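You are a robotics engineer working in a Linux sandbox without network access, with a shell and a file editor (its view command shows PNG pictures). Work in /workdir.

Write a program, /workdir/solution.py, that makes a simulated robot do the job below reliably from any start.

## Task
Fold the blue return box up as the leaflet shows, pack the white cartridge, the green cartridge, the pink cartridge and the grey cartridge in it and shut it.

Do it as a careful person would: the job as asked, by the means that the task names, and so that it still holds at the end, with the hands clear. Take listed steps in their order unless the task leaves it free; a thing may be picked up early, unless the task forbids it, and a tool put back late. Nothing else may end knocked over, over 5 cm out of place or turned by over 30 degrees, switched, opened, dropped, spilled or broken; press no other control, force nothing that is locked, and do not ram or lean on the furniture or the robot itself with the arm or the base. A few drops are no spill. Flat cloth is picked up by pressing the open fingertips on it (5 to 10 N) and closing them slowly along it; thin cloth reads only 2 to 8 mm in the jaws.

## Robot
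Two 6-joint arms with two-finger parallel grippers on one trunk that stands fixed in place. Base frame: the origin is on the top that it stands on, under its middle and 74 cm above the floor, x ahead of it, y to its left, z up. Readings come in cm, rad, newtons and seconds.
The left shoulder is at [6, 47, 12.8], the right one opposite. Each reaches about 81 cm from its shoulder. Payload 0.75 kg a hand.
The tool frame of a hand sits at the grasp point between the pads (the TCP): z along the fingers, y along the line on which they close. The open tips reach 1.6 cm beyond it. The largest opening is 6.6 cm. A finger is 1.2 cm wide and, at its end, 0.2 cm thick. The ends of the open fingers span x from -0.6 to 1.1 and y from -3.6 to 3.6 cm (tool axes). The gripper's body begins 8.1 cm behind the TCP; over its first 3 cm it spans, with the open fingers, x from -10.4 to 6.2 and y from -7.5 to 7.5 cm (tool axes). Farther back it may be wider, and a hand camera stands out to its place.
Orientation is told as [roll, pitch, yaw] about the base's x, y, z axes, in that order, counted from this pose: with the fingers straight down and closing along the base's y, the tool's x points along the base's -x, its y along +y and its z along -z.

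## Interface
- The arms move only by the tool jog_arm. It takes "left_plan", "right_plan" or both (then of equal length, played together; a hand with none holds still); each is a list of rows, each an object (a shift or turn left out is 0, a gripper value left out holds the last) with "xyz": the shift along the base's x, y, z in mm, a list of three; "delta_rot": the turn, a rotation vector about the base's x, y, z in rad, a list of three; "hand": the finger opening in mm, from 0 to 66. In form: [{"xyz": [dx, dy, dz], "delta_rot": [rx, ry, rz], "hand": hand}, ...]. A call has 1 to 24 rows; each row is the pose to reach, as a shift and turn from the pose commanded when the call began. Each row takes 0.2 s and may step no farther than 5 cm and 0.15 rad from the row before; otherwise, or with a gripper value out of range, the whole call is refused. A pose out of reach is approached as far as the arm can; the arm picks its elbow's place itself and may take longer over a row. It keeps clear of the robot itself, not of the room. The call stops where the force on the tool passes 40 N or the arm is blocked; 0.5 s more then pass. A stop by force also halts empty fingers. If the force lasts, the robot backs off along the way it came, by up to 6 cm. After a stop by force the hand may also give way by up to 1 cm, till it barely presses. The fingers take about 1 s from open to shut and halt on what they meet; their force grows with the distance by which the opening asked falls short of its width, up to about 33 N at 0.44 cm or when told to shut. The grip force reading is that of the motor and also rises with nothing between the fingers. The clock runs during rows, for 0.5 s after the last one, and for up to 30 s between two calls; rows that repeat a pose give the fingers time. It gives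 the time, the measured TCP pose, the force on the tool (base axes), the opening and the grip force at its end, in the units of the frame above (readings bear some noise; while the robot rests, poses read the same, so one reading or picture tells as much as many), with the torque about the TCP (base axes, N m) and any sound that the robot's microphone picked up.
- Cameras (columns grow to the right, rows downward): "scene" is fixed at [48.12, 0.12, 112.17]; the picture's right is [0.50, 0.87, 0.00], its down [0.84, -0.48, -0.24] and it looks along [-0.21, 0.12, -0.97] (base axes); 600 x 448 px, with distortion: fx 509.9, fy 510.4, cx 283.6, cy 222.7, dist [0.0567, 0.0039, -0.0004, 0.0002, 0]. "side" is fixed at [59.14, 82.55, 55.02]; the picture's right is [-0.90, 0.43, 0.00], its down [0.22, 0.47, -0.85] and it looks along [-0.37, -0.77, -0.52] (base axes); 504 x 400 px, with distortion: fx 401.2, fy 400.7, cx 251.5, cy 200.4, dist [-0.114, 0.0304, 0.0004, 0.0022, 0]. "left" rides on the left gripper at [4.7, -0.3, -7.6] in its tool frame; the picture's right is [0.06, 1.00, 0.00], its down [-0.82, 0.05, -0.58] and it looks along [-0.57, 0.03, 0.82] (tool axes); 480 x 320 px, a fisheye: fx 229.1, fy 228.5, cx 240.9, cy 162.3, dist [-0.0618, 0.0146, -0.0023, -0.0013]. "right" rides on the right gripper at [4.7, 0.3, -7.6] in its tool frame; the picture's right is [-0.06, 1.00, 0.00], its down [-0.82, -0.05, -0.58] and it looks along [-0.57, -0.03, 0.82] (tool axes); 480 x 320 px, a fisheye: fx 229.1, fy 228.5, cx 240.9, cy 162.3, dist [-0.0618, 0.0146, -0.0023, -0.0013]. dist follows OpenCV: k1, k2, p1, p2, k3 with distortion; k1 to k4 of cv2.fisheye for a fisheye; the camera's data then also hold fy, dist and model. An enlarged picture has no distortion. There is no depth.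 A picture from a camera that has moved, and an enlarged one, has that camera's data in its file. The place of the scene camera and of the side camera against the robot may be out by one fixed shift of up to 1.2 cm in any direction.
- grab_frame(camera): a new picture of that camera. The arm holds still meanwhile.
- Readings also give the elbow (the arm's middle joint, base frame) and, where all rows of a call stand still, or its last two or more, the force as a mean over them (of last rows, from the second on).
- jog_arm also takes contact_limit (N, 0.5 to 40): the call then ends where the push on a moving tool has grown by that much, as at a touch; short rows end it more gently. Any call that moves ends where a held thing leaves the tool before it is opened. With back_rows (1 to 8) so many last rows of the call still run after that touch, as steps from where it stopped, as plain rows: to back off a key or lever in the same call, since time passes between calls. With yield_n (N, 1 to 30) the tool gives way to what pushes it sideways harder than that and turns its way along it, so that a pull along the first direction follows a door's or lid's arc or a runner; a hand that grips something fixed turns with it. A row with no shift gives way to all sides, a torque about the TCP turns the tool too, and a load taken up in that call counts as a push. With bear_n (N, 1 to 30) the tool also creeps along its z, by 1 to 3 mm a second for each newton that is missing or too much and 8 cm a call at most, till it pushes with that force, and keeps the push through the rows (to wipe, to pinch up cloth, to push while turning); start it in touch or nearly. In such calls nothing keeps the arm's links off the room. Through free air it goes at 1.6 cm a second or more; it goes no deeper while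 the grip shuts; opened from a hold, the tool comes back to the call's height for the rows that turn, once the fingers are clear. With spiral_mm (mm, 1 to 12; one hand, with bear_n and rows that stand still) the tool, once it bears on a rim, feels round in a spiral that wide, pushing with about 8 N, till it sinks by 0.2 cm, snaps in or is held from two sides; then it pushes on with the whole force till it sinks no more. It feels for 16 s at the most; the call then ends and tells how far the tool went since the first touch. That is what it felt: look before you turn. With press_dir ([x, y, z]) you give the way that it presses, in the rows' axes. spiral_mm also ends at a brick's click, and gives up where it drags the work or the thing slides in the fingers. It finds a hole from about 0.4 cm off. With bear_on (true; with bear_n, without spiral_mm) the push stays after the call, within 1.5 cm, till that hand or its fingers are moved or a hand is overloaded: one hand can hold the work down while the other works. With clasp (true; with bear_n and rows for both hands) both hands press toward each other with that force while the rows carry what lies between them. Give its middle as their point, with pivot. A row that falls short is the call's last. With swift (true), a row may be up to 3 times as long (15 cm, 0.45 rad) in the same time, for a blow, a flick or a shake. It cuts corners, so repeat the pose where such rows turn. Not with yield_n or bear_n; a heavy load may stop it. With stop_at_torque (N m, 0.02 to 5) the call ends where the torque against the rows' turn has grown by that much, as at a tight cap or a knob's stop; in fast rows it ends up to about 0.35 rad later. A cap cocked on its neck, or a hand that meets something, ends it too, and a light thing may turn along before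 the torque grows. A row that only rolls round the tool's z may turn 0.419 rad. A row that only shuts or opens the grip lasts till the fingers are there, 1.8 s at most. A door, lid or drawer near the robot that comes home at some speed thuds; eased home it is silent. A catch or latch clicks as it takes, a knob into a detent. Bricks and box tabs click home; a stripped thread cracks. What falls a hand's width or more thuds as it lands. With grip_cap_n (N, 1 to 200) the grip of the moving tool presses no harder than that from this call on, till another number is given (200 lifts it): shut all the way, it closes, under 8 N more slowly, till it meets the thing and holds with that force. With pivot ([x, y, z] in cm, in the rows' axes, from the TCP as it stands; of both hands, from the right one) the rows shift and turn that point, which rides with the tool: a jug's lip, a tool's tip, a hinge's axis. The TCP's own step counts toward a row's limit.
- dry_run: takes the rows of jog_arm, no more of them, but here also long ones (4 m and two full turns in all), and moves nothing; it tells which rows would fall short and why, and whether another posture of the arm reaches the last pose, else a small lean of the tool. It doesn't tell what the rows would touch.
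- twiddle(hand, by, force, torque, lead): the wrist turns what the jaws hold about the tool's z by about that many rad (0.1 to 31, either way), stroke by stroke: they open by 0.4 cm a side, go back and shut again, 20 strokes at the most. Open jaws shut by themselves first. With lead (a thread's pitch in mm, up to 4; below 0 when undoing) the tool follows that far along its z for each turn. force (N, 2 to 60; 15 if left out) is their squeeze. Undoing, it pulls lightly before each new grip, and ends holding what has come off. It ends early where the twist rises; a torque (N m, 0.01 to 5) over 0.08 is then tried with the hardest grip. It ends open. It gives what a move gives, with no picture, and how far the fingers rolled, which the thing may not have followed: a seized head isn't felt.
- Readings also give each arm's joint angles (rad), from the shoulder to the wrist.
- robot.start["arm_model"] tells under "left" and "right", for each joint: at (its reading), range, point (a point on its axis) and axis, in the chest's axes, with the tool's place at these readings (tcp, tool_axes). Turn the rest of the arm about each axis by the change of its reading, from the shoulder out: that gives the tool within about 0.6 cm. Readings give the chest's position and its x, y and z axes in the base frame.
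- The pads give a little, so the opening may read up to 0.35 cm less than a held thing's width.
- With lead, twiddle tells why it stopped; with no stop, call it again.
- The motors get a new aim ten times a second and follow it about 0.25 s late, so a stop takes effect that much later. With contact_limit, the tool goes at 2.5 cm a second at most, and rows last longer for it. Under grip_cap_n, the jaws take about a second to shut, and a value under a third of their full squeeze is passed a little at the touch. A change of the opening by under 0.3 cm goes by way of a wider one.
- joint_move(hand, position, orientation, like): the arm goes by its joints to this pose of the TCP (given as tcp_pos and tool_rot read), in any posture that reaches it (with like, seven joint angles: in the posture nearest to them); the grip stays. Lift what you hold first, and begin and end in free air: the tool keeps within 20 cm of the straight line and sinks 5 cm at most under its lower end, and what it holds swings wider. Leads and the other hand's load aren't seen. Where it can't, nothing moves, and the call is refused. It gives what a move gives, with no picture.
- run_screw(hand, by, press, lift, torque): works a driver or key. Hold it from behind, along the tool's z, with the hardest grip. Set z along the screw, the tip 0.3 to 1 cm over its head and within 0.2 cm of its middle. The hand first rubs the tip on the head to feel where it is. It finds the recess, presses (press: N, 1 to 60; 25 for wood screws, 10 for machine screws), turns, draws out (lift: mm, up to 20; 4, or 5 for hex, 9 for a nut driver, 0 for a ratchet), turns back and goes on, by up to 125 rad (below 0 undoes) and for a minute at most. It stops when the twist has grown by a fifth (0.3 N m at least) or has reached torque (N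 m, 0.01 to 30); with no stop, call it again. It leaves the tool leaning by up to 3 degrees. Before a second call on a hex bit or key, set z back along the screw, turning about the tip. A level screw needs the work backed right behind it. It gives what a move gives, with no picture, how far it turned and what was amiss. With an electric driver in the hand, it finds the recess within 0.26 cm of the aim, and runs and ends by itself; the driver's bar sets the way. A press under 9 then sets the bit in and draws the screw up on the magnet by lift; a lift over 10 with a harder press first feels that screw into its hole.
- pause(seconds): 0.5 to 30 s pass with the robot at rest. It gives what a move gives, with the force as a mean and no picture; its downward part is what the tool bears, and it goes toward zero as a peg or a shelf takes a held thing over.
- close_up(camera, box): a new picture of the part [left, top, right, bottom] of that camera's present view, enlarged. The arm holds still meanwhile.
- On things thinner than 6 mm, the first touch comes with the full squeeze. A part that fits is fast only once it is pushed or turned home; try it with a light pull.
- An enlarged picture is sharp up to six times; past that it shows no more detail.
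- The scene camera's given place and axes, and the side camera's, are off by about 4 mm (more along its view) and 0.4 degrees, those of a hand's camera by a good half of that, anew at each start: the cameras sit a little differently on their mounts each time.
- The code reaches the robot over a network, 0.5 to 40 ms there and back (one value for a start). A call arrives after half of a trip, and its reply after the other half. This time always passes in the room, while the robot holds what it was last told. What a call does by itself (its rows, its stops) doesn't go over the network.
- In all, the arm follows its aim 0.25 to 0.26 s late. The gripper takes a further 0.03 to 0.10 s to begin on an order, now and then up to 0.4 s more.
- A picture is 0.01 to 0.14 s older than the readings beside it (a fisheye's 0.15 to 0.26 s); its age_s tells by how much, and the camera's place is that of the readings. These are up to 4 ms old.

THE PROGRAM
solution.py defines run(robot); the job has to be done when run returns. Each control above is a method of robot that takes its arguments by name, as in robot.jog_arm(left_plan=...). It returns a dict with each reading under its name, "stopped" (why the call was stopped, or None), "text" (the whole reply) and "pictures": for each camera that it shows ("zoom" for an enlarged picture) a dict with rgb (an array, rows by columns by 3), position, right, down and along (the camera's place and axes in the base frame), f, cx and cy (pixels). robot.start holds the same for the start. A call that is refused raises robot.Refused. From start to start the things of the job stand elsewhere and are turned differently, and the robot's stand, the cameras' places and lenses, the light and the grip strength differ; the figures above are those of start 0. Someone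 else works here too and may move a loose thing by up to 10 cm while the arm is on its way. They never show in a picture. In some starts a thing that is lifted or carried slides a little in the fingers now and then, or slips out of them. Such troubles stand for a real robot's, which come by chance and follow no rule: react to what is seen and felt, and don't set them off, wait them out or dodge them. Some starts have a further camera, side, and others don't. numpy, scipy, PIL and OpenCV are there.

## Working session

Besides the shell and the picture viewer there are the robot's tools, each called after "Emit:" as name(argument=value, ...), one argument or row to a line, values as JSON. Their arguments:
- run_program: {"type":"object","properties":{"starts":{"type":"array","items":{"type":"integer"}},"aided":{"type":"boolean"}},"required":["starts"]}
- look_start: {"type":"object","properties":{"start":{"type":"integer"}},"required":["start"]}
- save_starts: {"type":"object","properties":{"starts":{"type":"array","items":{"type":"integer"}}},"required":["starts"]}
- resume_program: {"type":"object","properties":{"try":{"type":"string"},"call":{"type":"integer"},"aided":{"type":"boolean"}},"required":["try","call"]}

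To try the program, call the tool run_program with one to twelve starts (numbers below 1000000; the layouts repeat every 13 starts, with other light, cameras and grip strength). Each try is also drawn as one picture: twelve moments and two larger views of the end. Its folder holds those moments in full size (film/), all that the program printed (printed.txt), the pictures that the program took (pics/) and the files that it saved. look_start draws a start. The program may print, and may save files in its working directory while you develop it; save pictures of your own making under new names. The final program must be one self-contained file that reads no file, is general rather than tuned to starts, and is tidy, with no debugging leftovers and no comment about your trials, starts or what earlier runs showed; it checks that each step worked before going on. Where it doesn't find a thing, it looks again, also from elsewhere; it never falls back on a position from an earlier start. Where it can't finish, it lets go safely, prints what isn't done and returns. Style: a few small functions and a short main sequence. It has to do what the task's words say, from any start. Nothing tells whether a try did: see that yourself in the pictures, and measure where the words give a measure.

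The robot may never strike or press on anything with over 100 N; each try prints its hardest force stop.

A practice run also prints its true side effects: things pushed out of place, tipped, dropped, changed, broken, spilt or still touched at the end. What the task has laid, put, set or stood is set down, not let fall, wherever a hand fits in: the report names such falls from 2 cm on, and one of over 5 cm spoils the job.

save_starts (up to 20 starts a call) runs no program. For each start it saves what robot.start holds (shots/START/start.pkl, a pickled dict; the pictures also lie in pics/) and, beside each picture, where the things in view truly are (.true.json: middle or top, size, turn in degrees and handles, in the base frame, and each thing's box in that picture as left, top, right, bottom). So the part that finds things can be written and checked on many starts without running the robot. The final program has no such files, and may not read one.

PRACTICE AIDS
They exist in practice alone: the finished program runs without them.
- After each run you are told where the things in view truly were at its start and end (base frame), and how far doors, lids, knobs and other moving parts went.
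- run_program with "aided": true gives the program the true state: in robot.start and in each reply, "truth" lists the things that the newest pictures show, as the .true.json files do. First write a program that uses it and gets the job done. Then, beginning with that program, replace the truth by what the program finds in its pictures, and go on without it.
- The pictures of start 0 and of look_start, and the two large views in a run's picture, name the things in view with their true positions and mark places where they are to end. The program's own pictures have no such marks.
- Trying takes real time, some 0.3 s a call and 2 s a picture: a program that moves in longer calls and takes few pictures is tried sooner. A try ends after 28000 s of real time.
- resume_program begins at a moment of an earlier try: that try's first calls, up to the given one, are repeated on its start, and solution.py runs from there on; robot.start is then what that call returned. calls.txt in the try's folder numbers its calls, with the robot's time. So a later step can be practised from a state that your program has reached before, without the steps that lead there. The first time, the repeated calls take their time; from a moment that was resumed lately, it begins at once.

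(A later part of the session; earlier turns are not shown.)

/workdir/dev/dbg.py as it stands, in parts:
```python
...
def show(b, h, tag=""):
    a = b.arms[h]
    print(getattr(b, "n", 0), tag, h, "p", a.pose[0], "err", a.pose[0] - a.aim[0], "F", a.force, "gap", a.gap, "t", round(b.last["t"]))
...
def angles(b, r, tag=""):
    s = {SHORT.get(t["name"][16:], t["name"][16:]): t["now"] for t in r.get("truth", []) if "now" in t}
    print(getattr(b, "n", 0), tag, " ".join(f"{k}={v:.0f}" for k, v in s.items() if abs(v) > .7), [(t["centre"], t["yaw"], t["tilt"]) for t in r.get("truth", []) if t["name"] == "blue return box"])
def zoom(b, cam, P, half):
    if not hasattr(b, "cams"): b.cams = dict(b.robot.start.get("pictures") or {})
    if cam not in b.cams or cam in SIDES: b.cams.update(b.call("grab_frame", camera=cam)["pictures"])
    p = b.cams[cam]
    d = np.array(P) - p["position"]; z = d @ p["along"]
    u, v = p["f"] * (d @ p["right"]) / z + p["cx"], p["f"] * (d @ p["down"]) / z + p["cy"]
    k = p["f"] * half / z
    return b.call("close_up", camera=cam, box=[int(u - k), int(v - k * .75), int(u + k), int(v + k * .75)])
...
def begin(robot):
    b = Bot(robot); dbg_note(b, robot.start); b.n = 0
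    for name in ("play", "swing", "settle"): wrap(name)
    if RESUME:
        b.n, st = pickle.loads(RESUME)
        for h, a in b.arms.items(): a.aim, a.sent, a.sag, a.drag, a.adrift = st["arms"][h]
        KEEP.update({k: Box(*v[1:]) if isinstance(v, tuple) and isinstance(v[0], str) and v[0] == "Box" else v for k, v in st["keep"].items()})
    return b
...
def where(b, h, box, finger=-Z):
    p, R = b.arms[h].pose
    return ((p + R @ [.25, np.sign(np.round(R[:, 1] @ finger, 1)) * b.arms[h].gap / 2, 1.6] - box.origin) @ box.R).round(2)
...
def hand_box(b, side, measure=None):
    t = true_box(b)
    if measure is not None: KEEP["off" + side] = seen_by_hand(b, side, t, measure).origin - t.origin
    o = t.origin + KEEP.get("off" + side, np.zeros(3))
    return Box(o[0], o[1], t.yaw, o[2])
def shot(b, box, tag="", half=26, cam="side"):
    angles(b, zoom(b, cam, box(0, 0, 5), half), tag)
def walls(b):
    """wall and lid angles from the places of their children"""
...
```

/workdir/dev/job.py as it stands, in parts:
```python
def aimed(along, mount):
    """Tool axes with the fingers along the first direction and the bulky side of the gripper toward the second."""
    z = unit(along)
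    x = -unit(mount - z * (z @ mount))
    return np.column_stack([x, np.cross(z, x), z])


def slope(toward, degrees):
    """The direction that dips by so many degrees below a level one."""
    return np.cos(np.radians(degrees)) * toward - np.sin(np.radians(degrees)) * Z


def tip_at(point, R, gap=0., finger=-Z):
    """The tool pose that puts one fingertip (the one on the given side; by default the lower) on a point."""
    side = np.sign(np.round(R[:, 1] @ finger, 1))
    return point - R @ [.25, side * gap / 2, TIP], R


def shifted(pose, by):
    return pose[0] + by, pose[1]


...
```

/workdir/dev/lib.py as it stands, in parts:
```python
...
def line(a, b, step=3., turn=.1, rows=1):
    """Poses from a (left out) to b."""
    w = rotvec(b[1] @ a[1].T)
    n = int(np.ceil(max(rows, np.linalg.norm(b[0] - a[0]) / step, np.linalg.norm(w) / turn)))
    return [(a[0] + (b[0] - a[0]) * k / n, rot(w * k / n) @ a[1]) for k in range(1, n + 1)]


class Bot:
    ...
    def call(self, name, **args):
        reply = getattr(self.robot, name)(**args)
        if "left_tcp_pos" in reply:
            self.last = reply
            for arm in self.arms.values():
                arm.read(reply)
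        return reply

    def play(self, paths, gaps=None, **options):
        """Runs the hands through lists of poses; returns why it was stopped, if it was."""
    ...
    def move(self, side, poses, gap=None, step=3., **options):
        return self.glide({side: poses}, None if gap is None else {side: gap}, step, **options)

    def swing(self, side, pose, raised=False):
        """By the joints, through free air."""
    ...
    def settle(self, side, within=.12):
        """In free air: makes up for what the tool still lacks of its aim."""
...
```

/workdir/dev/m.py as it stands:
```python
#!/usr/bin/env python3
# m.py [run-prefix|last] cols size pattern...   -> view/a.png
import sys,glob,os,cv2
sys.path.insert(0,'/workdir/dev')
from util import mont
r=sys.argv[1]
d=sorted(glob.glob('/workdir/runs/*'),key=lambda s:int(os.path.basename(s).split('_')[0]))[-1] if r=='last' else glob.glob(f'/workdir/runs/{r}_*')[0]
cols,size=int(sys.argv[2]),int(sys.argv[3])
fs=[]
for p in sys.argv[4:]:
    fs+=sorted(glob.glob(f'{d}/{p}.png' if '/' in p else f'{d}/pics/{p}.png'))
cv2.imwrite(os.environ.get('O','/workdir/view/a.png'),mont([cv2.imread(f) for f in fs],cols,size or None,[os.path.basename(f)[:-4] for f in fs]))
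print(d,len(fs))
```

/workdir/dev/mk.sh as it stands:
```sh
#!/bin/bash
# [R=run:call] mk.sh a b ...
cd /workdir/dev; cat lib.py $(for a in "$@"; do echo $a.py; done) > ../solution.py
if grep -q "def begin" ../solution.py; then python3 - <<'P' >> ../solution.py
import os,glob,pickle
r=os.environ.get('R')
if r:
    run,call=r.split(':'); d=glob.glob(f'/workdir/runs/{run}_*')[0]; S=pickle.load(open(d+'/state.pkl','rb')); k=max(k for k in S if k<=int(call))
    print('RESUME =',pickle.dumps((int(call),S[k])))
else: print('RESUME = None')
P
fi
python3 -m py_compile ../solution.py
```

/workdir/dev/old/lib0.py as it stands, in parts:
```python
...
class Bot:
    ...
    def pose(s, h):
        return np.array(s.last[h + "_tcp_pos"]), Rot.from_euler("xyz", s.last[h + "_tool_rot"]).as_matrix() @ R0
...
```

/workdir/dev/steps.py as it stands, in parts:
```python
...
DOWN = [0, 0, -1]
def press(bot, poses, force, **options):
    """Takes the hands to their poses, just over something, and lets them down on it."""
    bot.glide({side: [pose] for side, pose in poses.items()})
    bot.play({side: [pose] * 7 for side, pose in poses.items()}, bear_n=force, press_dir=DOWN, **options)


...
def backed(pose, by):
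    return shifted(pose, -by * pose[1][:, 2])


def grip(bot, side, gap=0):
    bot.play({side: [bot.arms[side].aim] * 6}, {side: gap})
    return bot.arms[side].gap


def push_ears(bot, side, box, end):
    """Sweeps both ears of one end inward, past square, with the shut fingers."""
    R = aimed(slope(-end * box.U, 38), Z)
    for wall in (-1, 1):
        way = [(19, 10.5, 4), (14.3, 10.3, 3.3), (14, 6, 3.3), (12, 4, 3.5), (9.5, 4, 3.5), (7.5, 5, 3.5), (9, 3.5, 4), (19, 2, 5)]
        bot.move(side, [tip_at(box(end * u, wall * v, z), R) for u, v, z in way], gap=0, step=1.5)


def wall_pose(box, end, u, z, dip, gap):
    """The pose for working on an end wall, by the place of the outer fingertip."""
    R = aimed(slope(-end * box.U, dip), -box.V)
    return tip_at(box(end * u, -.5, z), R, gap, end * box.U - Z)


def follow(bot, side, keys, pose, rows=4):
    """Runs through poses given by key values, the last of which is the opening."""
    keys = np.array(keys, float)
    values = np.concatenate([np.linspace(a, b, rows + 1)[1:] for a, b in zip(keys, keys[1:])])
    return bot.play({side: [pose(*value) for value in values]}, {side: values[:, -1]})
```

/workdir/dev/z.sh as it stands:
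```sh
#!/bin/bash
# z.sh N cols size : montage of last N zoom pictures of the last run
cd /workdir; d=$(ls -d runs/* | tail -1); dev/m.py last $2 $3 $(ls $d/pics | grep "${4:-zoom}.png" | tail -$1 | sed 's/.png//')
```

Emit:
resume_program(
  try="runs/034_start0",
  call=85,
  aided=true,
)

```text
start 0: the program ran to its end; ended at 184 s after 58 calls; force stops 0; side effects: filter box front is still touched; filter box right front ear is still touched; picture: runs/043_start0/film.png
truly, at the start (base frame, cm): blue return box middle [26.3, -10.1, 0.2], turned 69.0 degrees; white cartridge middle [33.4, 44.7, 1.5], turned 168.0 degrees; blue return box inside top [26.0, -9.9, 0.3], turned 69.0 degrees; green cartridge middle [31.7, 38.2, 1.5], turned 162.0 degrees; pink cartridge middle [30.0, 31.8, 1.5], turned 168.0 degrees; grey cartridge middle [28.3, 25.3, 1.5], turned 162.0 degrees; blue return box left front ear middle [30.5, -26.1, 0.2], turned to -0.0 degrees (shut 90.0, open 0.0); small filter tray middle [30.8, 35.0, 0.6], turned 165.0 degrees; blue return box left inner wall middle [18.9, -29.6, 0.2], turned to 0.0 degrees (shut 90.0, open 0.0); blue return box left wall top middle [20.1, -26.4, 0.2], turned to 0.0 degrees (shut 90.0, open 0.0); blue return box left outer wall middle [21.3, -23.2, 0.2], turned to 0.0 degrees (shut 90.0, open 0.0); blue return box front wall middle [35.5, -13.6, 0.2], turned to 0.0 degrees (shut 90.0, open 0.0); blue return box left back ear middle [12.5, -19.2, 0.2], turned to 0.0 degrees (shut 90.0, open 0.0); blue return box right inner wall middle [33.8, 9.5, 0.2], turned to 0.0 degrees (shut 90.0, open 0.0)
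truly, at the end (base frame, cm): blue return box middle [30.4, 0.5, 0.2], turned 89.0 degrees; white cartridge middle [33.4, 44.7, 1.5], turned 168.0 degrees; blue return box inside top [30.0, 0.5, 0.3], turned 89.0 degrees; green cartridge middle [31.7, 38.2, 1.5], turned 162.0 degrees; pink cartridge middle [30.0, 31.8, 1.5], turned 168.0 degrees; grey cartridge middle [28.3, 25.3, 1.5], turned 162.0 degrees; blue return box right front ear middle [34.1, 11.0, 3.1], turned to 89.1 degrees (shut 90.0, open 0.0); blue return box front wall middle [37.0, 0.5, 3.3], turned to 92.0 degrees (shut 90.0, open 0.0); blue return box right outer wall middle [30.6, 14.5, 0.2], turned to -0.1 degrees (shut 90.0, open 0.0); blue return box right inner wall middle [30.6, 16.4, 3.6], turned to 40.2 degrees (shut 90.0, open 0.0); blue return box right wall top middle [30.6, 17.7, 0.5], turned to 77.1 degrees (shut 90.0, open 0.0); blue return box right back ear middle [22.6, 14.1, 2.9], turned to 2.7 degrees (shut 90.0, open 0.0); blue return box left front ear middle [37.1, -13.0, 3.2], turned to -5.4 degrees (shut 90.0, open 0.0); blue return box left outer wall middle [30.3, -13.5, 0.2], turned to 0.3 degrees (shut 90.0, open 0.0); blue return box back wall middle [22.2, 0.6, 2.9], turned to 61.0 degrees (shut 90.0, open 0.0); blue return box left wall top middle [30.2, -17.0, 0.2], turned to -0.1 degrees (shut 90.0, open 0.0)
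truly, parts that move: blue return box left front ear turns from 90 (shut) to 0 (open) degrees: -0 at the start, -18.5 to 1.3 on the way, -5.4 at the end; blue return box left inner wall turns from 90 (shut) to 0 (open) degrees: 0 at the start, 0 to 3.3 on the way, 0.2 at the end; blue return box left wall top turns from 90 (shut) to 0 (open) degrees: 0 at the start, -0.4 to 2 on the way, -0.1 at the end; blue return box left outer wall turns from 90 (shut) to 0 (open) degrees: 0 at the start, -7.1 to 0.8 on the way, 0.3 at the end; blue return box front wall turns from 90 (shut) to 0 (open) degrees: 0 at the start, 0 to 93.4 on the way, 92 at the end; blue return box left back ear turns from 90 (shut) to 0 (open) degrees: 0 at the start, -9.4 to 0.5 on the way, -1 at the end; blue return box right inner wall turns from 90 (shut) to 0 (open) degrees: 0 at the start, -0.2 to 57.5 on the way, 40.2 at the end; blue return box right wall top turns from 90 (shut) to 0 (open) degrees: 0 at the start, -0.8 to 136.1 on the way, 77.1 at the end
86  F=92 fe-=-6 fe+=3 B=65 be+=3 [([28.1, -16.8, 0.2], 86.0, 0)]
95  F=92 fe-=-6 B=64 fe+=71 be-=-1 [([28.3, -16.9, 0.2], 85.0, 0)]
104 pried [20.52 -0.22  5.44] F[-2.4  9.8 -1.8] F=92 i+=39 t+=13 fe-=-6 fe+=70 be+=3 B=64 [([28.8, -18.1, 0.2], 86.0, 0)]
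106  F=92 i+=14 fe-=-6 t+=-1 B=63 fe+=70 be-=-1 [([28.2, -17.4, 0.2], 87.0, 0)]
113 WALLS F=92@92 fe+=70@133 fe-=-6@87 i+=16 be+=3@65 t+=39 right lid wing=0@60 B=60@61 [28.1, -17.2, 0.2] 87.0 0
116 WALLS F=92@93 i+=11 fe-=-6@87 t+=28 o+=-1 fe+=70@134 be+=3@63 B=60@60 [28.1, -17.2, 0.2] 87.0 0
117  F=92 i+=11 fe-=-6 t+=28 o+=-1 o-=1 fe+=70 be+=3 B=60 [([28.1, -17.2, 0.2], 87.0, 0)]
120 WALLS F=92@93 fe-=-5@87 i+=11 B=60@61 fe+=70@134 t+=28 be-=-1@59 [30.2, 0.5, 0.2] 89.0 0
121  F=92 fe-=-5 i+=11 o-=1 B=60 fe+=70 t+=28 be-=-1 [([30.2, 0.5, 0.2], 89.0, 0)]
127 35 A[ 9.58 -1.2   7.97] F[-14.2  32.4  10.3] g5.61 2.8 i+=13 F=92 fe+=71 t+=122 be+=3 fe-=-5 B=60 [([31.7, -1.4, 0.2], 93.0, 0)]
129 (11.4, 3.7, 55, 4.6) A[ 8.76 -1.26  6.04] F[-11.4  26.    6.5] g4.82 5.3 i+=14 F=92 fe+=72 t+=122 be+=3 fe-=-5 B=60 [([31.7, -1.5, 0.2], 93.0, 0)]
131 (11.7, 4.5, 75, 4.0) A[ 8.4  -0.89  5.18] F[-8.7 14.5  0. ] g4.07 2.2 F=92 fe+=77 i+=23 o+=1 t+=117 be+=3 fe-=-5 B=60 [([31.1, -0.7, 0.2], 92.0, 0)]
133 (11.8, 4.3, 85, 3.7) A[ 8.62 -0.9   4.31] F[-8.7 15.4  1.2] g3.85 1.6 fe+=77 F=92 i+=23 t+=118 be+=3 fe-=-5 B=61 [([31.0, -0.6, 0.2], 92.0, 0)]
135 (11.8, 3.5, 90, 3.4) A[ 8.66 -0.88  3.43] F[-2.8  7.2  3.5] g3.45 1.3 fe+=84 F=92 i+=27 t+=125 be+=3 fe-=-5 B=61 [([30.8, -0.2, 0.2], 91.0, 0)]
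137 (11.7, 2.5, 90, 3) A[ 8.8  -0.85  2.76] F[ 2.1 -3.7 10.2] g3.06 0.2 fe+=90 F=92 i+=29 t+=131 be+=3 fe-=-5 B=61 [([30.7, -0.1, 0.2], 91.0, 0)]
139 (11.5, 2, 90, 2.3) A[ 9.38 -0.82  2.22] F[ 3.  -7.1 15.3] g2.37 3.9 fe+=97 i+=30 F=92 t+=136 be+=3 fe-=-5 B=61 [([30.6, 0.1, 0.2], 90.0, 0)]
141 (11.2, 2, 90, 1.4) A[10.09 -0.78  2.26] F[ 2.6 -4.1  7.6] g1.83 13.8 fe+=90 i+=58 F=92 t+=110 be+=3 fe-=-5 B=61 [([30.6, 0.1, 0.2], 90.0, 0)]
143 shut A[10.69 -0.77  2.25] F[-1.5 -0.7 -0.3] g0.19 32.7 fe+=89 F=92 i+=40 t+=77 be+=3 fe-=-5 B=61 [([30.4, 0.5, 0.2], 89.0, 0)]
```

```bash
cd /workdir/dev
cat > e33.py <<'E'
def hold_front(b, side, end):
    box = hand_box(b, side); arm = b.arms[side]
    G = box(end * 3, -6.65, 4), aimed(-Z, end * box.U)
    b.move(side, [shifted(arm.aim, 10 * Z)]); b.swing(side, backed(G, 11))
    b.move(side, [backed(G, 5)], gap=5); b.settle(side)
    b.move(side, [G], step=1); print(grip(b, side)); walls(b)
def on_ears(box, v, z):
    R = aimed(slope(box.U, 12), Z)
    return box(-11.7, v, z) - R @ [1.2, 0, -.9], R
def run(robot):
    b = bot = begin(robot); arm = b.arms[L]; right = b.arms[Rt]
    hold_front(b, L, 1)
    box = hand_box(b, Rt)
    b.swing(Rt, tip_at(box(-20, -10, 9), aimed(slope(box.U, 38), Z)), True)
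    b.move(Rt, [tip_at(box(-20, -10, 5), aimed(slope(box.U, 38), Z))], gap=0); b.settle(Rt)
    push_ears(b, Rt, box, -1); walls(b)
    box = hand_box(b, Rt)
    b.move(Rt, [shifted(on_ears(box, 2, 9), -7 * box.U), on_ears(box, 3.3, 9)], gap=6); b.settle(Rt); shot(b, box, "over")
    press(b, {Rt: on_ears(box, 3.3, 7.7)}, 2); shot(b, box, "on"); show(b, Rt)
    b.play({Rt: line(right.aim, shifted(right.aim, -3.3 * box.V - .5 * Z), step=.4)}, bear_n=3, press_dir=DOWN); shot(b, box, "drag"); show(b, Rt)
    b.play({Rt: [right.aim] * 5}, bear_n=6, press_dir=DOWN, bear_on=True); walls(b)
    grip(b, L, 4); b.move(L, [shifted(arm.aim, 12 * Z)]); walls(b); shot(b, box, "free")
E
R=036:136 ./mk.sh model job steps dbg e33
```

```text
(no output)
```

Emit:
resume_program(
  try="runs/036_start0",
  call=136,
  aided=true,
)

```text
start 0: the program ran to its end; ended at 224 s after 44 calls; force stops 0; side effects: filter box left dust is still touched; filter box left back ear is still touched; picture: runs/044_start0/film.png
truly, at the start (base frame, cm): blue return box middle [26.3, -10.1, 0.2], turned 69.0 degrees; white cartridge middle [33.4, 44.7, 1.5], turned 168.0 degrees; blue return box inside top [26.0, -9.9, 0.3], turned 69.0 degrees; green cartridge middle [31.7, 38.2, 1.5], turned 162.0 degrees; pink cartridge middle [30.0, 31.8, 1.5], turned 168.0 degrees; grey cartridge middle [28.3, 25.3, 1.5], turned 162.0 degrees; blue return box left front ear middle [30.5, -26.1, 0.2], turned to -0.0 degrees (shut 90.0, open 0.0); small filter tray middle [30.8, 35.0, 0.6], turned 165.0 degrees; blue return box left inner wall middle [18.9, -29.6, 0.2], turned to 0.0 degrees (shut 90.0, open 0.0); blue return box left wall top middle [20.1, -26.4, 0.2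], turned to 0.0 degrees (shut 90.0, open 0.0); blue return box left outer wall middle [21.3, -23.2, 0.2], turned to 0.0 degrees (shut 90.0, open 0.0); blue return box front wall middle [35.5, -13.6, 0.2], turned to 0.0 degrees (shut 90.0, open 0.0); blue return box left back ear middle [12.5, -19.2, 0.2], turned to 0.0 degrees (shut 90.0, open 0.0); blue return box right inner wall middle [33.8, 9.5, 0.2], turned to 0.0 degrees (shut 90.0, open 0.0)
truly, at the end (base frame, cm): blue return box middle [31.4, 3.6, 0.2], turned 89.0 degrees; white cartridge middle [33.4, 44.7, 1.5], turned 168.0 degrees; blue return box inside top [31.0, 3.6, 0.3], turned 89.0 degrees; green cartridge middle [31.7, 38.2, 1.5], turned 162.0 degrees; pink cartridge middle [30.0, 31.8, 1.5], turned 168.0 degrees; grey cartridge middle [28.3, 25.3, 1.5], turned 162.0 degrees; blue return box left back ear middle [27.2, -7.2, 3.3], turned to 81.3 degrees (shut 90.0, open 0.0); blue return box left front ear middle [35.5, -8.2, 3.6], turned to 65.5 degrees (shut 90.0, open 0.0); blue return box left lid wing middle [23.6, -8.3, 13.1], turned to -3.3 degrees (shut 90.0, open 0.0); blue return box left outer wall middle [31.0, -10.4, 0.2], turned to 0.4 degrees (shut 90.0, open 0.0); blue return box left wall top middle [30.9, -13.8, 0.2], turned to -0.1 degrees (shut 90.0, open 0.0); blue return box back wall middle [24.6, 3.8, 3.3], turned to 87.1 degrees (shut 90.0, open 0.0); blue return box front wall middle [38.5, 3.4, 3.3], turned to 81.1 degrees (shut 90.0, open 0.0); blue return box lid middle [24.0, 3.8, 13.0], turned to -0.5 degrees (shut 90.0, open 0.0); blue return box left inner wall middle [30.8, -17.3, 0.2], turned to 0.1 degrees (shut 90.0, open 0.0); blue return box right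 front ear middle [36.0, 15.0, 3.6], turned to 70.5 degrees (shut 90.0, open 0.0)
truly, parts that move: blue return box left front ear turns from 90 (shut) to 0 (open) degrees: -0 at the start, -18.5 to 65.6 on the way, 65.5 at the end; blue return box left inner wall turns from 90 (shut) to 0 (open) degrees: 0 at the start, 0 to 3.3 on the way, 0.1 at the end; blue return box left wall top turns from 90 (shut) to 0 (open) degrees: 0 at the start, -0.4 to 2 on the way, -0.1 at the end; blue return box left outer wall turns from 90 (shut) to 0 (open) degrees: 0 at the start, -7.1 to 0.8 on the way, 0.4 at the end; blue return box front wall turns from 90 (shut) to 0 (open) degrees: 0 at the start, 0 to 93.4 on the way, 81.1 at the end; blue return box left back ear turns from 90 (shut) to 0 (open) degrees: 0 at the start, -9.4 to 114.3 on the way, 81.3 at the end; blue return box right inner wall turns from 90 (shut) to 0 (open) degrees: 0 at the start, -0.2 to 38.2 on the way, 13.9 at the end; blue return box right wall top turns from 90 (shut) to 0 (open) degrees: 0 at the start, -0.5 to 24.6 on the way, 14.8 at the end
137  i+=14 t+=15 fe-=-5 o+=34 fe+=72 be+=65 [([31.1, 3.3, 0.2], 89.0, 0)]
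0.2
148 WALLS F=87@87 fe+=80@132 o+=28 t+=15 be+=64@102 B=61@61 fe-=-5@80 i+=14 [31.0, 3.2, 0.2] 90.0 0
149  F=87 fe+=80 o+=28 t+=15 be+=64 B=61 fe-=-5 i+=14 [([31.0, 3.2, 0.2], 90.0, 0)]
160 WALLS F=89@89 fe+=82@133 be-=71@106 fe-=66@132 o+=26 left lid wing=1@64 be+=64@108 [31.2, 3.6, 0.2] 89.0 0
161  F=89 fe+=82 be-=71 fe-=66 o+=26 left lid wing=1 be+=64 [([31.2, 3.6, 0.2], 89.0, 0)]
167 over F=89 be-=71 left lid wing=1 fe+=82 fe-=66 B=64 o+=26 [([31.2, 3.6, 0.2], 89.0, 0)]
170 on F=89 be-=71 fe+=82 left lid wing=1 fe-=66 B=64 o+=26 [([31.2, 3.6, 0.2], 89.0, 0)]
170  right p [27.72 -6.82  8.  ] err [0. 0. 0.] F [-2.  -2.8  6.2] gap 6.0 t 216
172 drag F=89 be-=80 fe-=66 left lid wing=-3 fe+=74 B=87 o+=11 [([31.2, 3.6, 0.2], 89.0, 0)]
172  right p [30.62 -6.75  7.66] err [0. 0. 0.] F [-12.5  -7.8  10. ] gap 6.05 t 219
175 WALLS F=89@89 be-=81@131 fe-=66@132 left lid wing=-3@86 fe+=74@132 B=87@87 lid=-0@87 o+=11 [31.2, 3.6, 0.2] 89.0 0
179 WALLS be-=81@130 fe-=66@124 left lid wing=-3@86 B=87@87 F=81@82 lid=-0@87 fe+=70@123 [31.4, 3.6, 0.2] 89.0 0
180 free be-=81 fe-=66 left lid wing=-3 B=87 F=81 fe+=70 [([31.4, 3.6, 0.2], 89.0, 0)]
```

```bash
cd /workdir/dev; ./z.sh 4 2 640
```

```text
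/workdir/runs/044_start0 4
```

View /workdir/view/a.png

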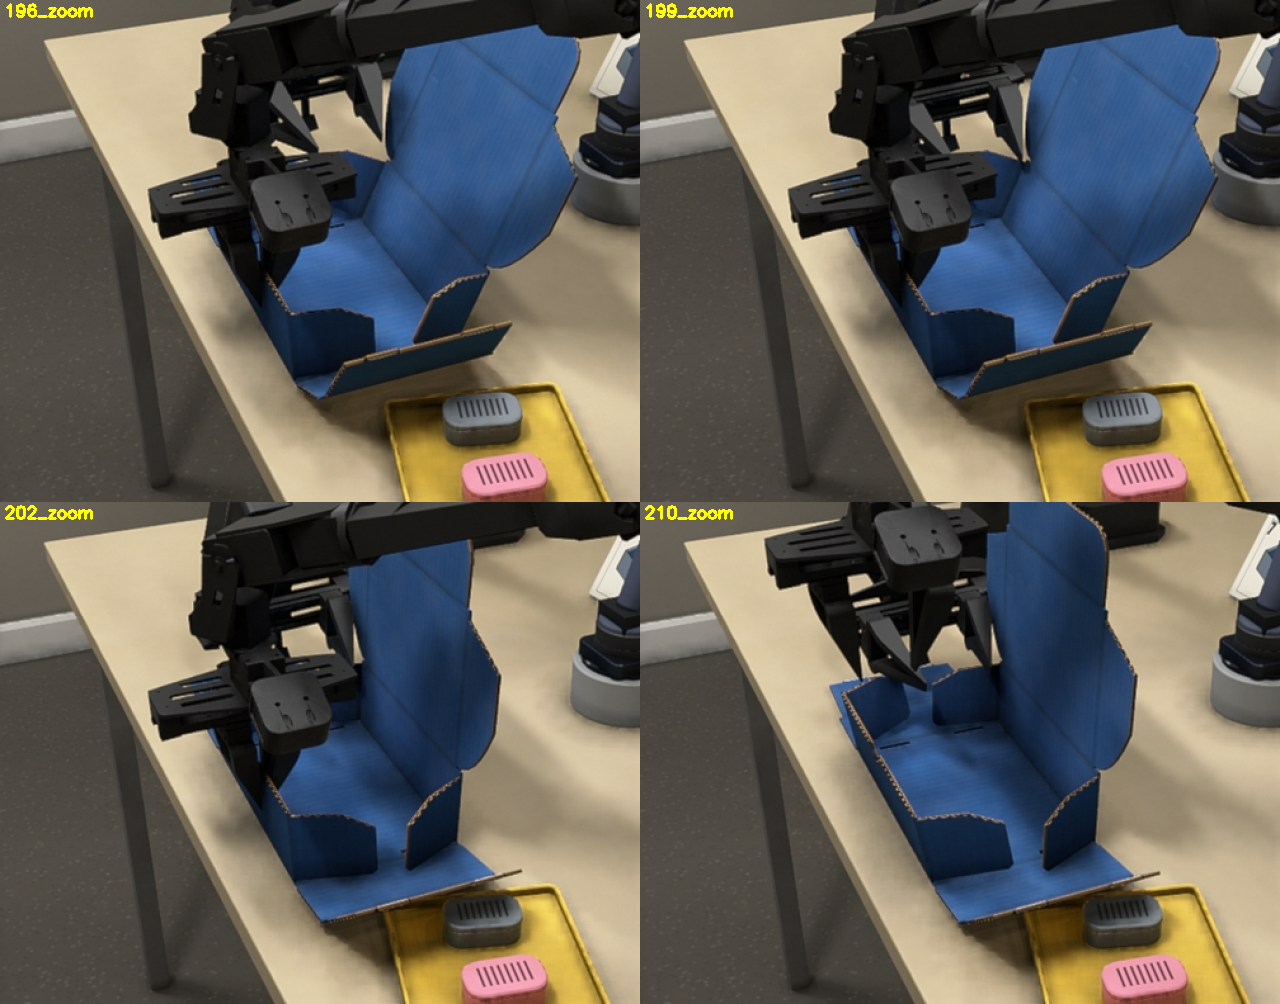

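```bash
cd /workdir/dev; cat > e34.py <<'E'
def run(robot):
    b = bot = begin(robot); arm = b.arms[L]; right = b.arms[Rt]
    box = hand_box(b, Rt)
    b.play({Rt: line(right.aim, shifted(right.aim, -1.8 * box.V - .4 * Z), step=.3)}, bear_n=3, press_dir=DOWN); show(b, Rt); walls(b)
    b.play({Rt: [right.aim] * 6}, bear_n=7, press_dir=DOWN, bear_on=True); walls(b)
    grip(b, L, 4); b.move(L, [shifted(arm.aim, 12 * Z)]); walls(b); shot(b, box, "free"); zoom(b, Rt, box(-11, 0, 5), 9)
    box = hand_box(b, L); U, V = box.U, box.V
    W = lambda *a: wall_pose(box, 1, *a)
    def look(tag):
        r = b.call("grab_frame", camera="side")
        angles(b, r, f"{tag} A{where(b, L, box, -box.U)} F{arm.force} g{arm.gap} {b.last['left_finger_force']}")
    b.swing(L, W(27, 12, 35, 1)); b.move(L, [W(26, 3.5, 35, 1)], gap=1); b.settle(L); shot(b, box, "ready")
E
R=044:172 ./mk.sh model job steps dbg e34
```

```text
(no output)
```

Emit:
resume_program(
  try="runs/044_start0",
  call=172,
  aided=true,
)

```text
start 0: the program crashed; ended at 227 s after 15 calls; force stops 0; side effects: filter box left front ear is still touched; filter box left back ear is still touched; picture: runs/045_start0/film.png
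truly, at the start (base frame, cm): blue return box middle [26.3, -10.1, 0.2], turned 69.0 degrees; white cartridge middle [33.4, 44.7, 1.5], turned 168.0 degrees; blue return box inside top [26.0, -9.9, 0.3], turned 69.0 degrees; green cartridge middle [31.7, 38.2, 1.5], turned 162.0 degrees; pink cartridge middle [30.0, 31.8, 1.5], turned 168.0 degrees; grey cartridge middle [28.3, 25.3, 1.5], turned 162.0 degrees; blue return box left front ear middle [30.5, -26.1, 0.2], turned to -0.0 degrees (shut 90.0, open 0.0); small filter tray middle [30.8, 35.0, 0.6], turned 165.0 degrees; blue return box left inner wall middle [18.9, -29.6, 0.2], turned to 0.0 degrees (shut 90.0, open 0.0); blue return box left wall top middle [20.1, -26.4, 0.2], turned to 0.0 degrees (shut 90.0, open 0.0); blue return box left outer wall middle [21.3, -23.2, 0.2], turned to 0.0 degrees (shut 90.0, open 0.0); blue return box front wall middle [35.5, -13.6, 0.2], turned to 0.0 degrees (shut 90.0, open 0.0); blue return box left back ear middle [12.5, -19.2, 0.2], turned to 0.0 degrees (shut 90.0, open 0.0); blue return box right inner wall middle [33.8, 9.5, 0.2], turned to 0.0 degrees (shut 90.0, open 0.0)
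truly, at the end (base frame, cm): blue return box middle [32.0, 3.6, 0.3], turned 91.0 degrees; white cartridge middle [33.4, 44.7, 1.5], turned 168.0 degrees; blue return box inside top [31.6, 3.6, 0.4], turned 91.0 degrees; green cartridge middle [31.7, 38.2, 1.5], turned 162.0 degrees; pink cartridge middle [30.0, 31.8, 1.5], turned 168.0 degrees; grey cartridge middle [28.3, 25.3, 1.5], turned 162.0 degrees; blue return box left back ear middle [28.4, -7.1, 3.3], turned to 89.0 degrees (shut 90.0, open 0.0); blue return box left front ear middle [36.2, -8.2, 3.2], turned to 63.9 degrees (shut 90.0, open 0.0); blue return box left outer wall middle [32.2, -10.4, 0.2], turned to 0.7 degrees (shut 90.0, open 0.0); blue return box left lid wing middle [25.0, -8.7, 13.1], turned to -1.4 degrees (shut 90.0, open 0.0); blue return box left wall top middle [32.2, -13.9, 0.2], turned to -0.1 degrees (shut 90.0, open 0.0); blue return box back wall middle [25.2, 3.4, 3.4], turned to 88.3 degrees (shut 90.0, open 0.0); blue return box front wall middle [38.7, 3.6, 3.4], turned to 88.4 degrees (shut 90.0, open 0.0); blue return box lid middle [24.9, 3.3, 13.1], turned to -0.2 degrees (shut 90.0, open 0.0); blue return box left inner wall middle [32.3, -17.3, 0.2], turned to 0.1 degrees (shut 90.0, open 0.0); blue return box right front ear middle [35.7, 15.1, 3.5], turned to 70.6 degrees (shut 90.0, open 0.0)
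truly, parts that move: blue return box left front ear turns from 90 (shut) to 0 (open) degrees: -0 at the start, -5.4 to 65.6 on the way, 63.9 at the end; blue return box left inner wall turns from 90 (shut) to 0 (open) degrees: 0 at the start, 0 to 0.1 on the way, 0.1 at the end; blue return box left wall top turns from 90 (shut) to 0 (open) degrees: 0 at the start, -0.1 to 0 on the way, -0.1 at the end; blue return box left outer wall turns from 90 (shut) to 0 (open) degrees: 0 at the start, 0 to 0.7 on the way, 0.7 at the end; blue return box front wall turns from 90 (shut) to 0 (open) degrees: 0 at the start, 0 to 89.3 on the way, 88.4 at the end; blue return box left back ear turns from 90 (shut) to 0 (open) degrees: 0 at the start, -1 to 114.8 on the way, 89 at the end; blue return box right inner wall turns from 90 (shut) to 0 (open) degrees: 0 at the start, 0 to 13.9 on the way, 13.9 at the end; blue return box right wall top turns from 90 (shut) to 0 (open) degrees: 14.8 at the start, 14.8 to 14.8 on the way, 14.8 at the end
173  F=89 be-=82 fe-=66 left lid wing=-3 fe+=74 B=87 o+=11 [([31.2, 3.6, 0.2], 89.0, 0)]
174  right p [32.08 -6.58  7.71] err [0. 0. 0.] F [-15.3  -5.5  11.3] gap 6.08 t 221
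176 WALLS F=89@89 be-=90@132 fe-=66@131 left lid wing=-1@87 fe+=74@134 B=87@87 lid=-0@87 o+=11 [31.6, 3.6, 0.2] 90.0 0
179 WALLS F=89@89 be-=90@131 fe-=66@132 left lid wing=-1@86 fe+=74@132 B=87@87 lid=-0@87 o+=11 [31.6, 3.5, 0.2] 91.0 0
183 WALLS be-=89@132 fe-=64@131 left lid wing=-1@88 B=88@87 F=88@89 lid=-0@88 fe+=71@129 [32.0, 3.6, 0.3] 91.0 1
185 free be-=89 fe-=64 left lid wing=-1 B=88 F=88 fe+=71 [([32.0, 3.6, 0.3], 91.0, 1)]
Traceback (most recent call last):
  File "solution.py", line 552, in run
    grip(b, L, 4); b.move(L, [shifted(arm.aim, 12 * Z)]); walls(b); shot(b, box, "free"); zoom(b, Rt, box(-11, 0, 5), 9)
                                                                                          ~~~~^^^^^^^^^^^^^^^^^^^^^^^^^^
  File "solution.py", line 488, in zoom
    return b.call("close_up", camera=cam, box=[int(u - k), int(v - k * .75), int(u + k), int(v + k * .75)])
           ~~~~~~^^^^^^^^^^^^^^^^^^^^^^^^^^^^^^^^^^^^^^^^^^^^^^^^^^^^^^^^^^^^^^^^^^^^^^^^^^^^^^^^^^^^^^^^^^
  File "solution.py", line 457, in dbg_call
    r = _call(s, name, **kw); s.n = getattr(s, "n", 0) + 1
  File "solution.py", line 130, in call
    reply = getattr(self.robot, name)(**args)
Refused: -136 is not a number from 0 to 320
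```

```bash
cd /workdir/dev; ./z.sh 3 3 520
```

```text
/workdir/runs/045_start0 2
```

View /workdir/view/a.png

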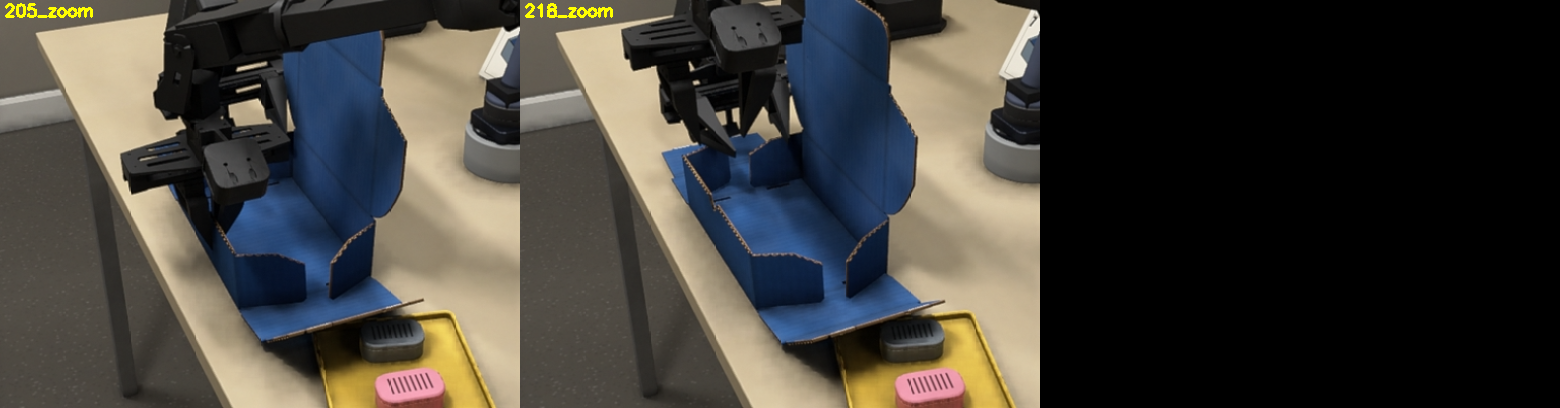

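```bash
cd /workdir/dev
cat > e35.py <<'E'
def run(robot):
    b = bot = begin(robot); arm = b.arms[L]; right = b.arms[Rt]
    box = hand_box(b, L); U, V = box.U, box.V
    W = lambda *a: wall_pose(box, 1, *a)
    def look(tag):
        r = b.call("grab_frame", camera="side")
        angles(b, r, f"{tag} A{where(b, L, box, -box.U)} F{arm.force} g{arm.gap} {b.last['left_finger_force']}")
    b.swing(L, W(27, 12, 35, 1)); b.move(L, [W(26, 3.6, 35, 1)], gap=1); b.settle(L); shot(b, box, "ready")
    follow(b, L, [(26, 3.6, 35, 1), (20, 3.7, 35, 1.2), (17.9, 3.8, 35, 4.3), (14, 3.9, 35, 5.5), (11.5, 3.7, 35, 5.5)], W); look("35")
    last = (11.5, 3.7, 35, 5.5)
    for k in ((11.4, 3.7, 55, 4.6), (11.7, 4.5, 75, 4.0), (11.8, 4.3, 85, 3.7), (11.8, 3.5, 90, 3.4), (11.7, 2.5, 90, 3), (11.5, 2, 90, 2.3), (11.2, 2, 90, 1.4)):
        follow(b, L, [last, k], W, 4); last = k; look(str(k))
        if arm.pose[0][2] - arm.aim[0][2] > 1.3: break
    else:
        grip(b, L); look("shut")
    walls(b); shot(b, box)
E
R=045:183 ./mk.sh model job steps dbg e35
```

```text
(no output)
```

Emit:
resume_program(
  try="runs/045_start0",
  call=183,
  aided=true,
)

```text
start 0: the program ran to its end; ended at 240 s after 16 calls; force stops 1, the hardest at 40 N; side effects: filter box right dust is still touched; filter box right side is still touched; filter box right inner is still touched; filter box left dust is still touched; picture: runs/046_start0/film.png
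truly, at the start (base frame, cm): blue return box middle [26.3, -10.1, 0.2], turned 69.0 degrees; white cartridge middle [33.4, 44.7, 1.5], turned 168.0 degrees; blue return box inside top [26.0, -9.9, 0.3], turned 69.0 degrees; green cartridge middle [31.7, 38.2, 1.5], turned 162.0 degrees; pink cartridge middle [30.0, 31.8, 1.5], turned 168.0 degrees; grey cartridge middle [28.3, 25.3, 1.5], turned 162.0 degrees; blue return box left front ear middle [30.5, -26.1, 0.2], turned to -0.0 degrees (shut 90.0, open 0.0); small filter tray middle [30.8, 35.0, 0.6], turned 165.0 degrees; blue return box left inner wall middle [18.9, -29.6, 0.2], turned to 0.0 degrees (shut 90.0, open 0.0); blue return box left wall top middle [20.1, -26.4, 0.2], turned to 0.0 degrees (shut 90.0, open 0.0); blue return box left outer wall middle [21.3, -23.2, 0.2], turned to 0.0 degrees (shut 90.0, open 0.0); blue return box front wall middle [35.5, -13.6, 0.2], turned to 0.0 degrees (shut 90.0, open 0.0); blue return box left back ear middle [12.5, -19.2, 0.2], turned to 0.0 degrees (shut 90.0, open 0.0); blue return box right inner wall middle [33.8, 9.5, 0.2], turned to 0.0 degrees (shut 90.0, open 0.0)
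truly, at the end (base frame, cm): blue return box middle [33.4, 2.4, 0.2], turned 90.0 degrees; white cartridge middle [33.4, 44.7, 1.5], turned 168.0 degrees; blue return box inside top [33.0, 2.4, 0.3], turned 90.0 degrees; green cartridge middle [31.7, 38.2, 1.5], turned 162.0 degrees; pink cartridge middle [30.0, 31.8, 1.5], turned 168.0 degrees; grey cartridge middle [28.3, 25.3, 1.5], turned 162.0 degrees; blue return box right wall top middle [33.5, 14.0, 6.5], turned to 68.1 degrees (shut 90.0, open 0.0); blue return box right inner wall middle [33.4, 10.7, 6.2], turned to 41.6 degrees (shut 90.0, open 0.0); blue return box right outer wall middle [33.5, 13.8, 3.3], turned to 79.8 degrees (shut 90.0, open 0.0); blue return box left back ear middle [29.6, -8.9, 3.1], turned to 74.9 degrees (shut 90.0, open 0.0); blue return box right back ear middle [28.9, 10.8, 3.2], turned to 135.7 degrees (shut 90.0, open 0.0); blue return box right front ear middle [37.8, 10.9, 3.2], turned to 131.2 degrees (shut 90.0, open 0.0); blue return box left front ear middle [37.3, -9.4, 3.2], turned to 65.5 degrees (shut 90.0, open 0.0); blue return box left lid wing middle [26.0, -9.6, 13.1], turned to -8.3 degrees (shut 90.0, open 0.0); blue return box right lid wing middle [26.5, 14.5, 13.1], turned to 0.6 degrees (shut 90.0, open 0.0); blue return box left outer wall middle [33.3, -11.6, 0.2], turned to 0.1 degrees (shut 90.0, open 0.0)
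truly, parts that move: blue return box left front ear turns from 90 (shut) to 0 (open) degrees: -0 at the start, -0 to 85.7 on the way, 65.5 at the end; blue return box left inner wall turns from 90 (shut) to 0 (open) degrees: 0 at the start, 0 to 0.1 on the way, 0.1 at the end; blue return box left wall top turns from 90 (shut) to 0 (open) degrees: 0 at the start, -0.1 to 0 on the way, -0.1 at the end; blue return box left outer wall turns from 90 (shut) to 0 (open) degrees: 0 at the start, 0 to 0.8 on the way, 0.1 at the end; blue return box front wall turns from 90 (shut) to 0 (open) degrees: 0 at the start, 0 to 89.3 on the way, 88.3 at the end; blue return box left back ear turns from 90 (shut) to 0 (open) degrees: 0 at the start, 0 to 137.5 on the way, 74.9 at the end; blue return box right inner wall turns from 90 (shut) to 0 (open) degrees: 0 at the start, 0 to 41.6 on the way, 41.6 at the end; blue return box left lid wing turns from 90 (shut) to 0 (open) degrees: -3 at the start, -8.3 to -0.1 on the way, -8.3 at the end
184  be-=89 fe-=64 left lid wing=-1 B=88 F=88 fe+=71 [([32.0, 3.6, 0.3], 91.0, 1)]
188 ready be-=89 fe-=64 i+=14 o-=1 left lid wing=-1 t+=15 B=89 [([32.0, 3.6, 0.3], 91.0, 1)]
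STOP 189 stopped in row 16 (left hand): the force on the tool passed its limit at 40 N (the readings are from after the stop); the commanded pose is now the measured one
190 35 A[10.21 -2.12  7.91] F[ 2.2 -0.4 -1.1] g5.5 0.6 i+=27 t+=75 be-=138 o+=28 fe+=70 be+=67 fe-=86 B=80 left lid wing=-1 [([33.9, 0.6, 0.2], 90.0, 0)]
192 (11.4, 3.7, 55, 4.6) A[ 7.29 -0.75  7.3 ] F[-6.6  5.4  8.5] g4.71 5.4 t+=80 i+=29 o+=55 be-=134 be+=91 fe+=90 fe-=84 B=79 [([33.8, 0.8, 0.2], 91.0, 0)]
194 (11.7, 4.5, 75, 4.0) A[ 6.89 -0.69  6.81] F[-6.   4.1  6.8] g4.48 12.6 t+=75 i+=34 o+=72 be-=75 be+=121 fe+=117 fe-=66 left lid wing=-3 right lid wing=1 [([33.6, 2.1, 0.2], 91.0, 0)]
196 (11.8, 4.3, 85, 3.7) A[ 6.66 -0.66  6.49] F[-7.1  3.9 11.1] g4.26 19.2 t+=68 i+=42 o+=80 be-=75 be+=136 fe+=131 fe-=66 left lid wing=-8 [([33.4, 2.4, 0.2], 90.0, 0)]
198 WALLS t+=68 i+=42 o+=80 be-=75@134 be+=136@125 fe+=131@126 fe-=66@132 left lid wing=-8@87 right lid wing=1@89 [33.4, 2.4, 0.2] 90.0 0
199  t+=68 i+=42 o+=80 be-=75 be+=136 fe+=131 fe-=66 left lid wing=-8 [([33.4, 2.4, 0.2], 90.0, 0)]
```

```bash
cd /workdir/dev; ./m.py last 2 600 $(ls ../runs/046_start0/pics | grep "zoom.png" | tail -2 | sed 's/.png//') $(ls ../runs/046_start0/pics | grep "side.png" | tail -5 | head -2| sed 's/.png//')
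```

```text
/workdir/runs/046_start0 4
```

View /workdir/view/a.png

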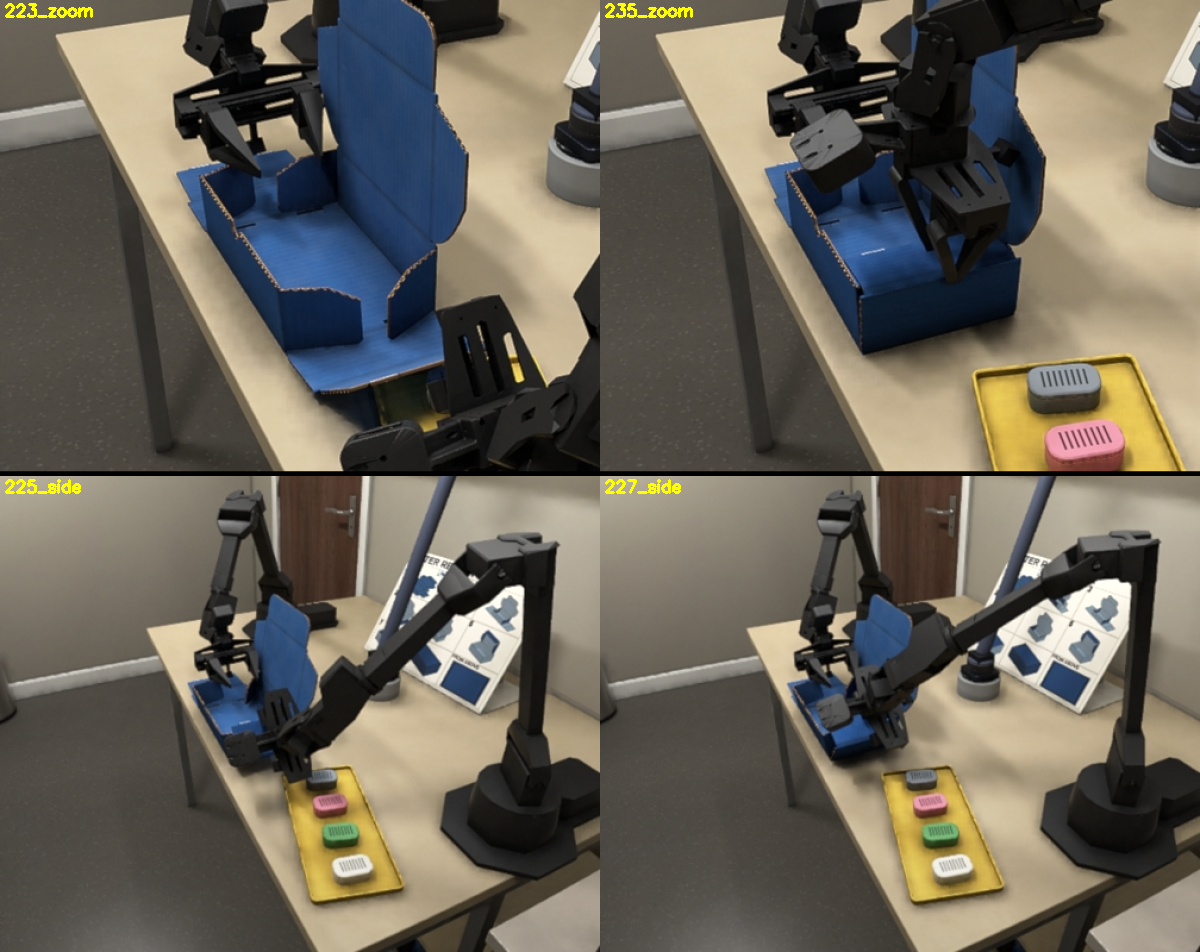

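```bash
cd /workdir/dev
cat > e36.py <<'E'
def run(robot):
    b = bot = begin(robot); arm = b.arms[L]; right = b.arms[Rt]
    box = hand_box(b, L); U, V = box.U, box.V
    def look(tag):
        r = b.call("grab_frame", camera="side")
        angles(b, r, f"{tag} A{where(b, L, box, Z)} F{arm.force}")
    for wall, R in ((-1, aimed(-Z, -V)), (1, aimed(slope(V, 55), -V))):
        T = lambda u, v, z=3.3: tip_at(box(u, wall * v, z), R)
        b.move(L, [T(14.5, 2.2, 12), T(14.5, 2.2, 8)], gap=0); b.settle(L)
        b.move(L, [T(14.5, 2.2), T(10.5, 2.4), T(8.3, 3.3), T(7, 4.4)], step=1); look("4.4")
        b.move(L, [T(6.7, 5.)], step=.5); look("5")
        b.move(L, [T(6.7, 5.4)], step=.5); look("5.4"); shot(b, box, half=16)
        b.move(L, [T(7.5, 3.5), T(10, 2), T(12.5, 1.5), T(12.5, 1.5, 10)], step=1.5); walls(b)
E
R=045:183 ./mk.sh model job steps dbg e36
```

```text
(no output)
```

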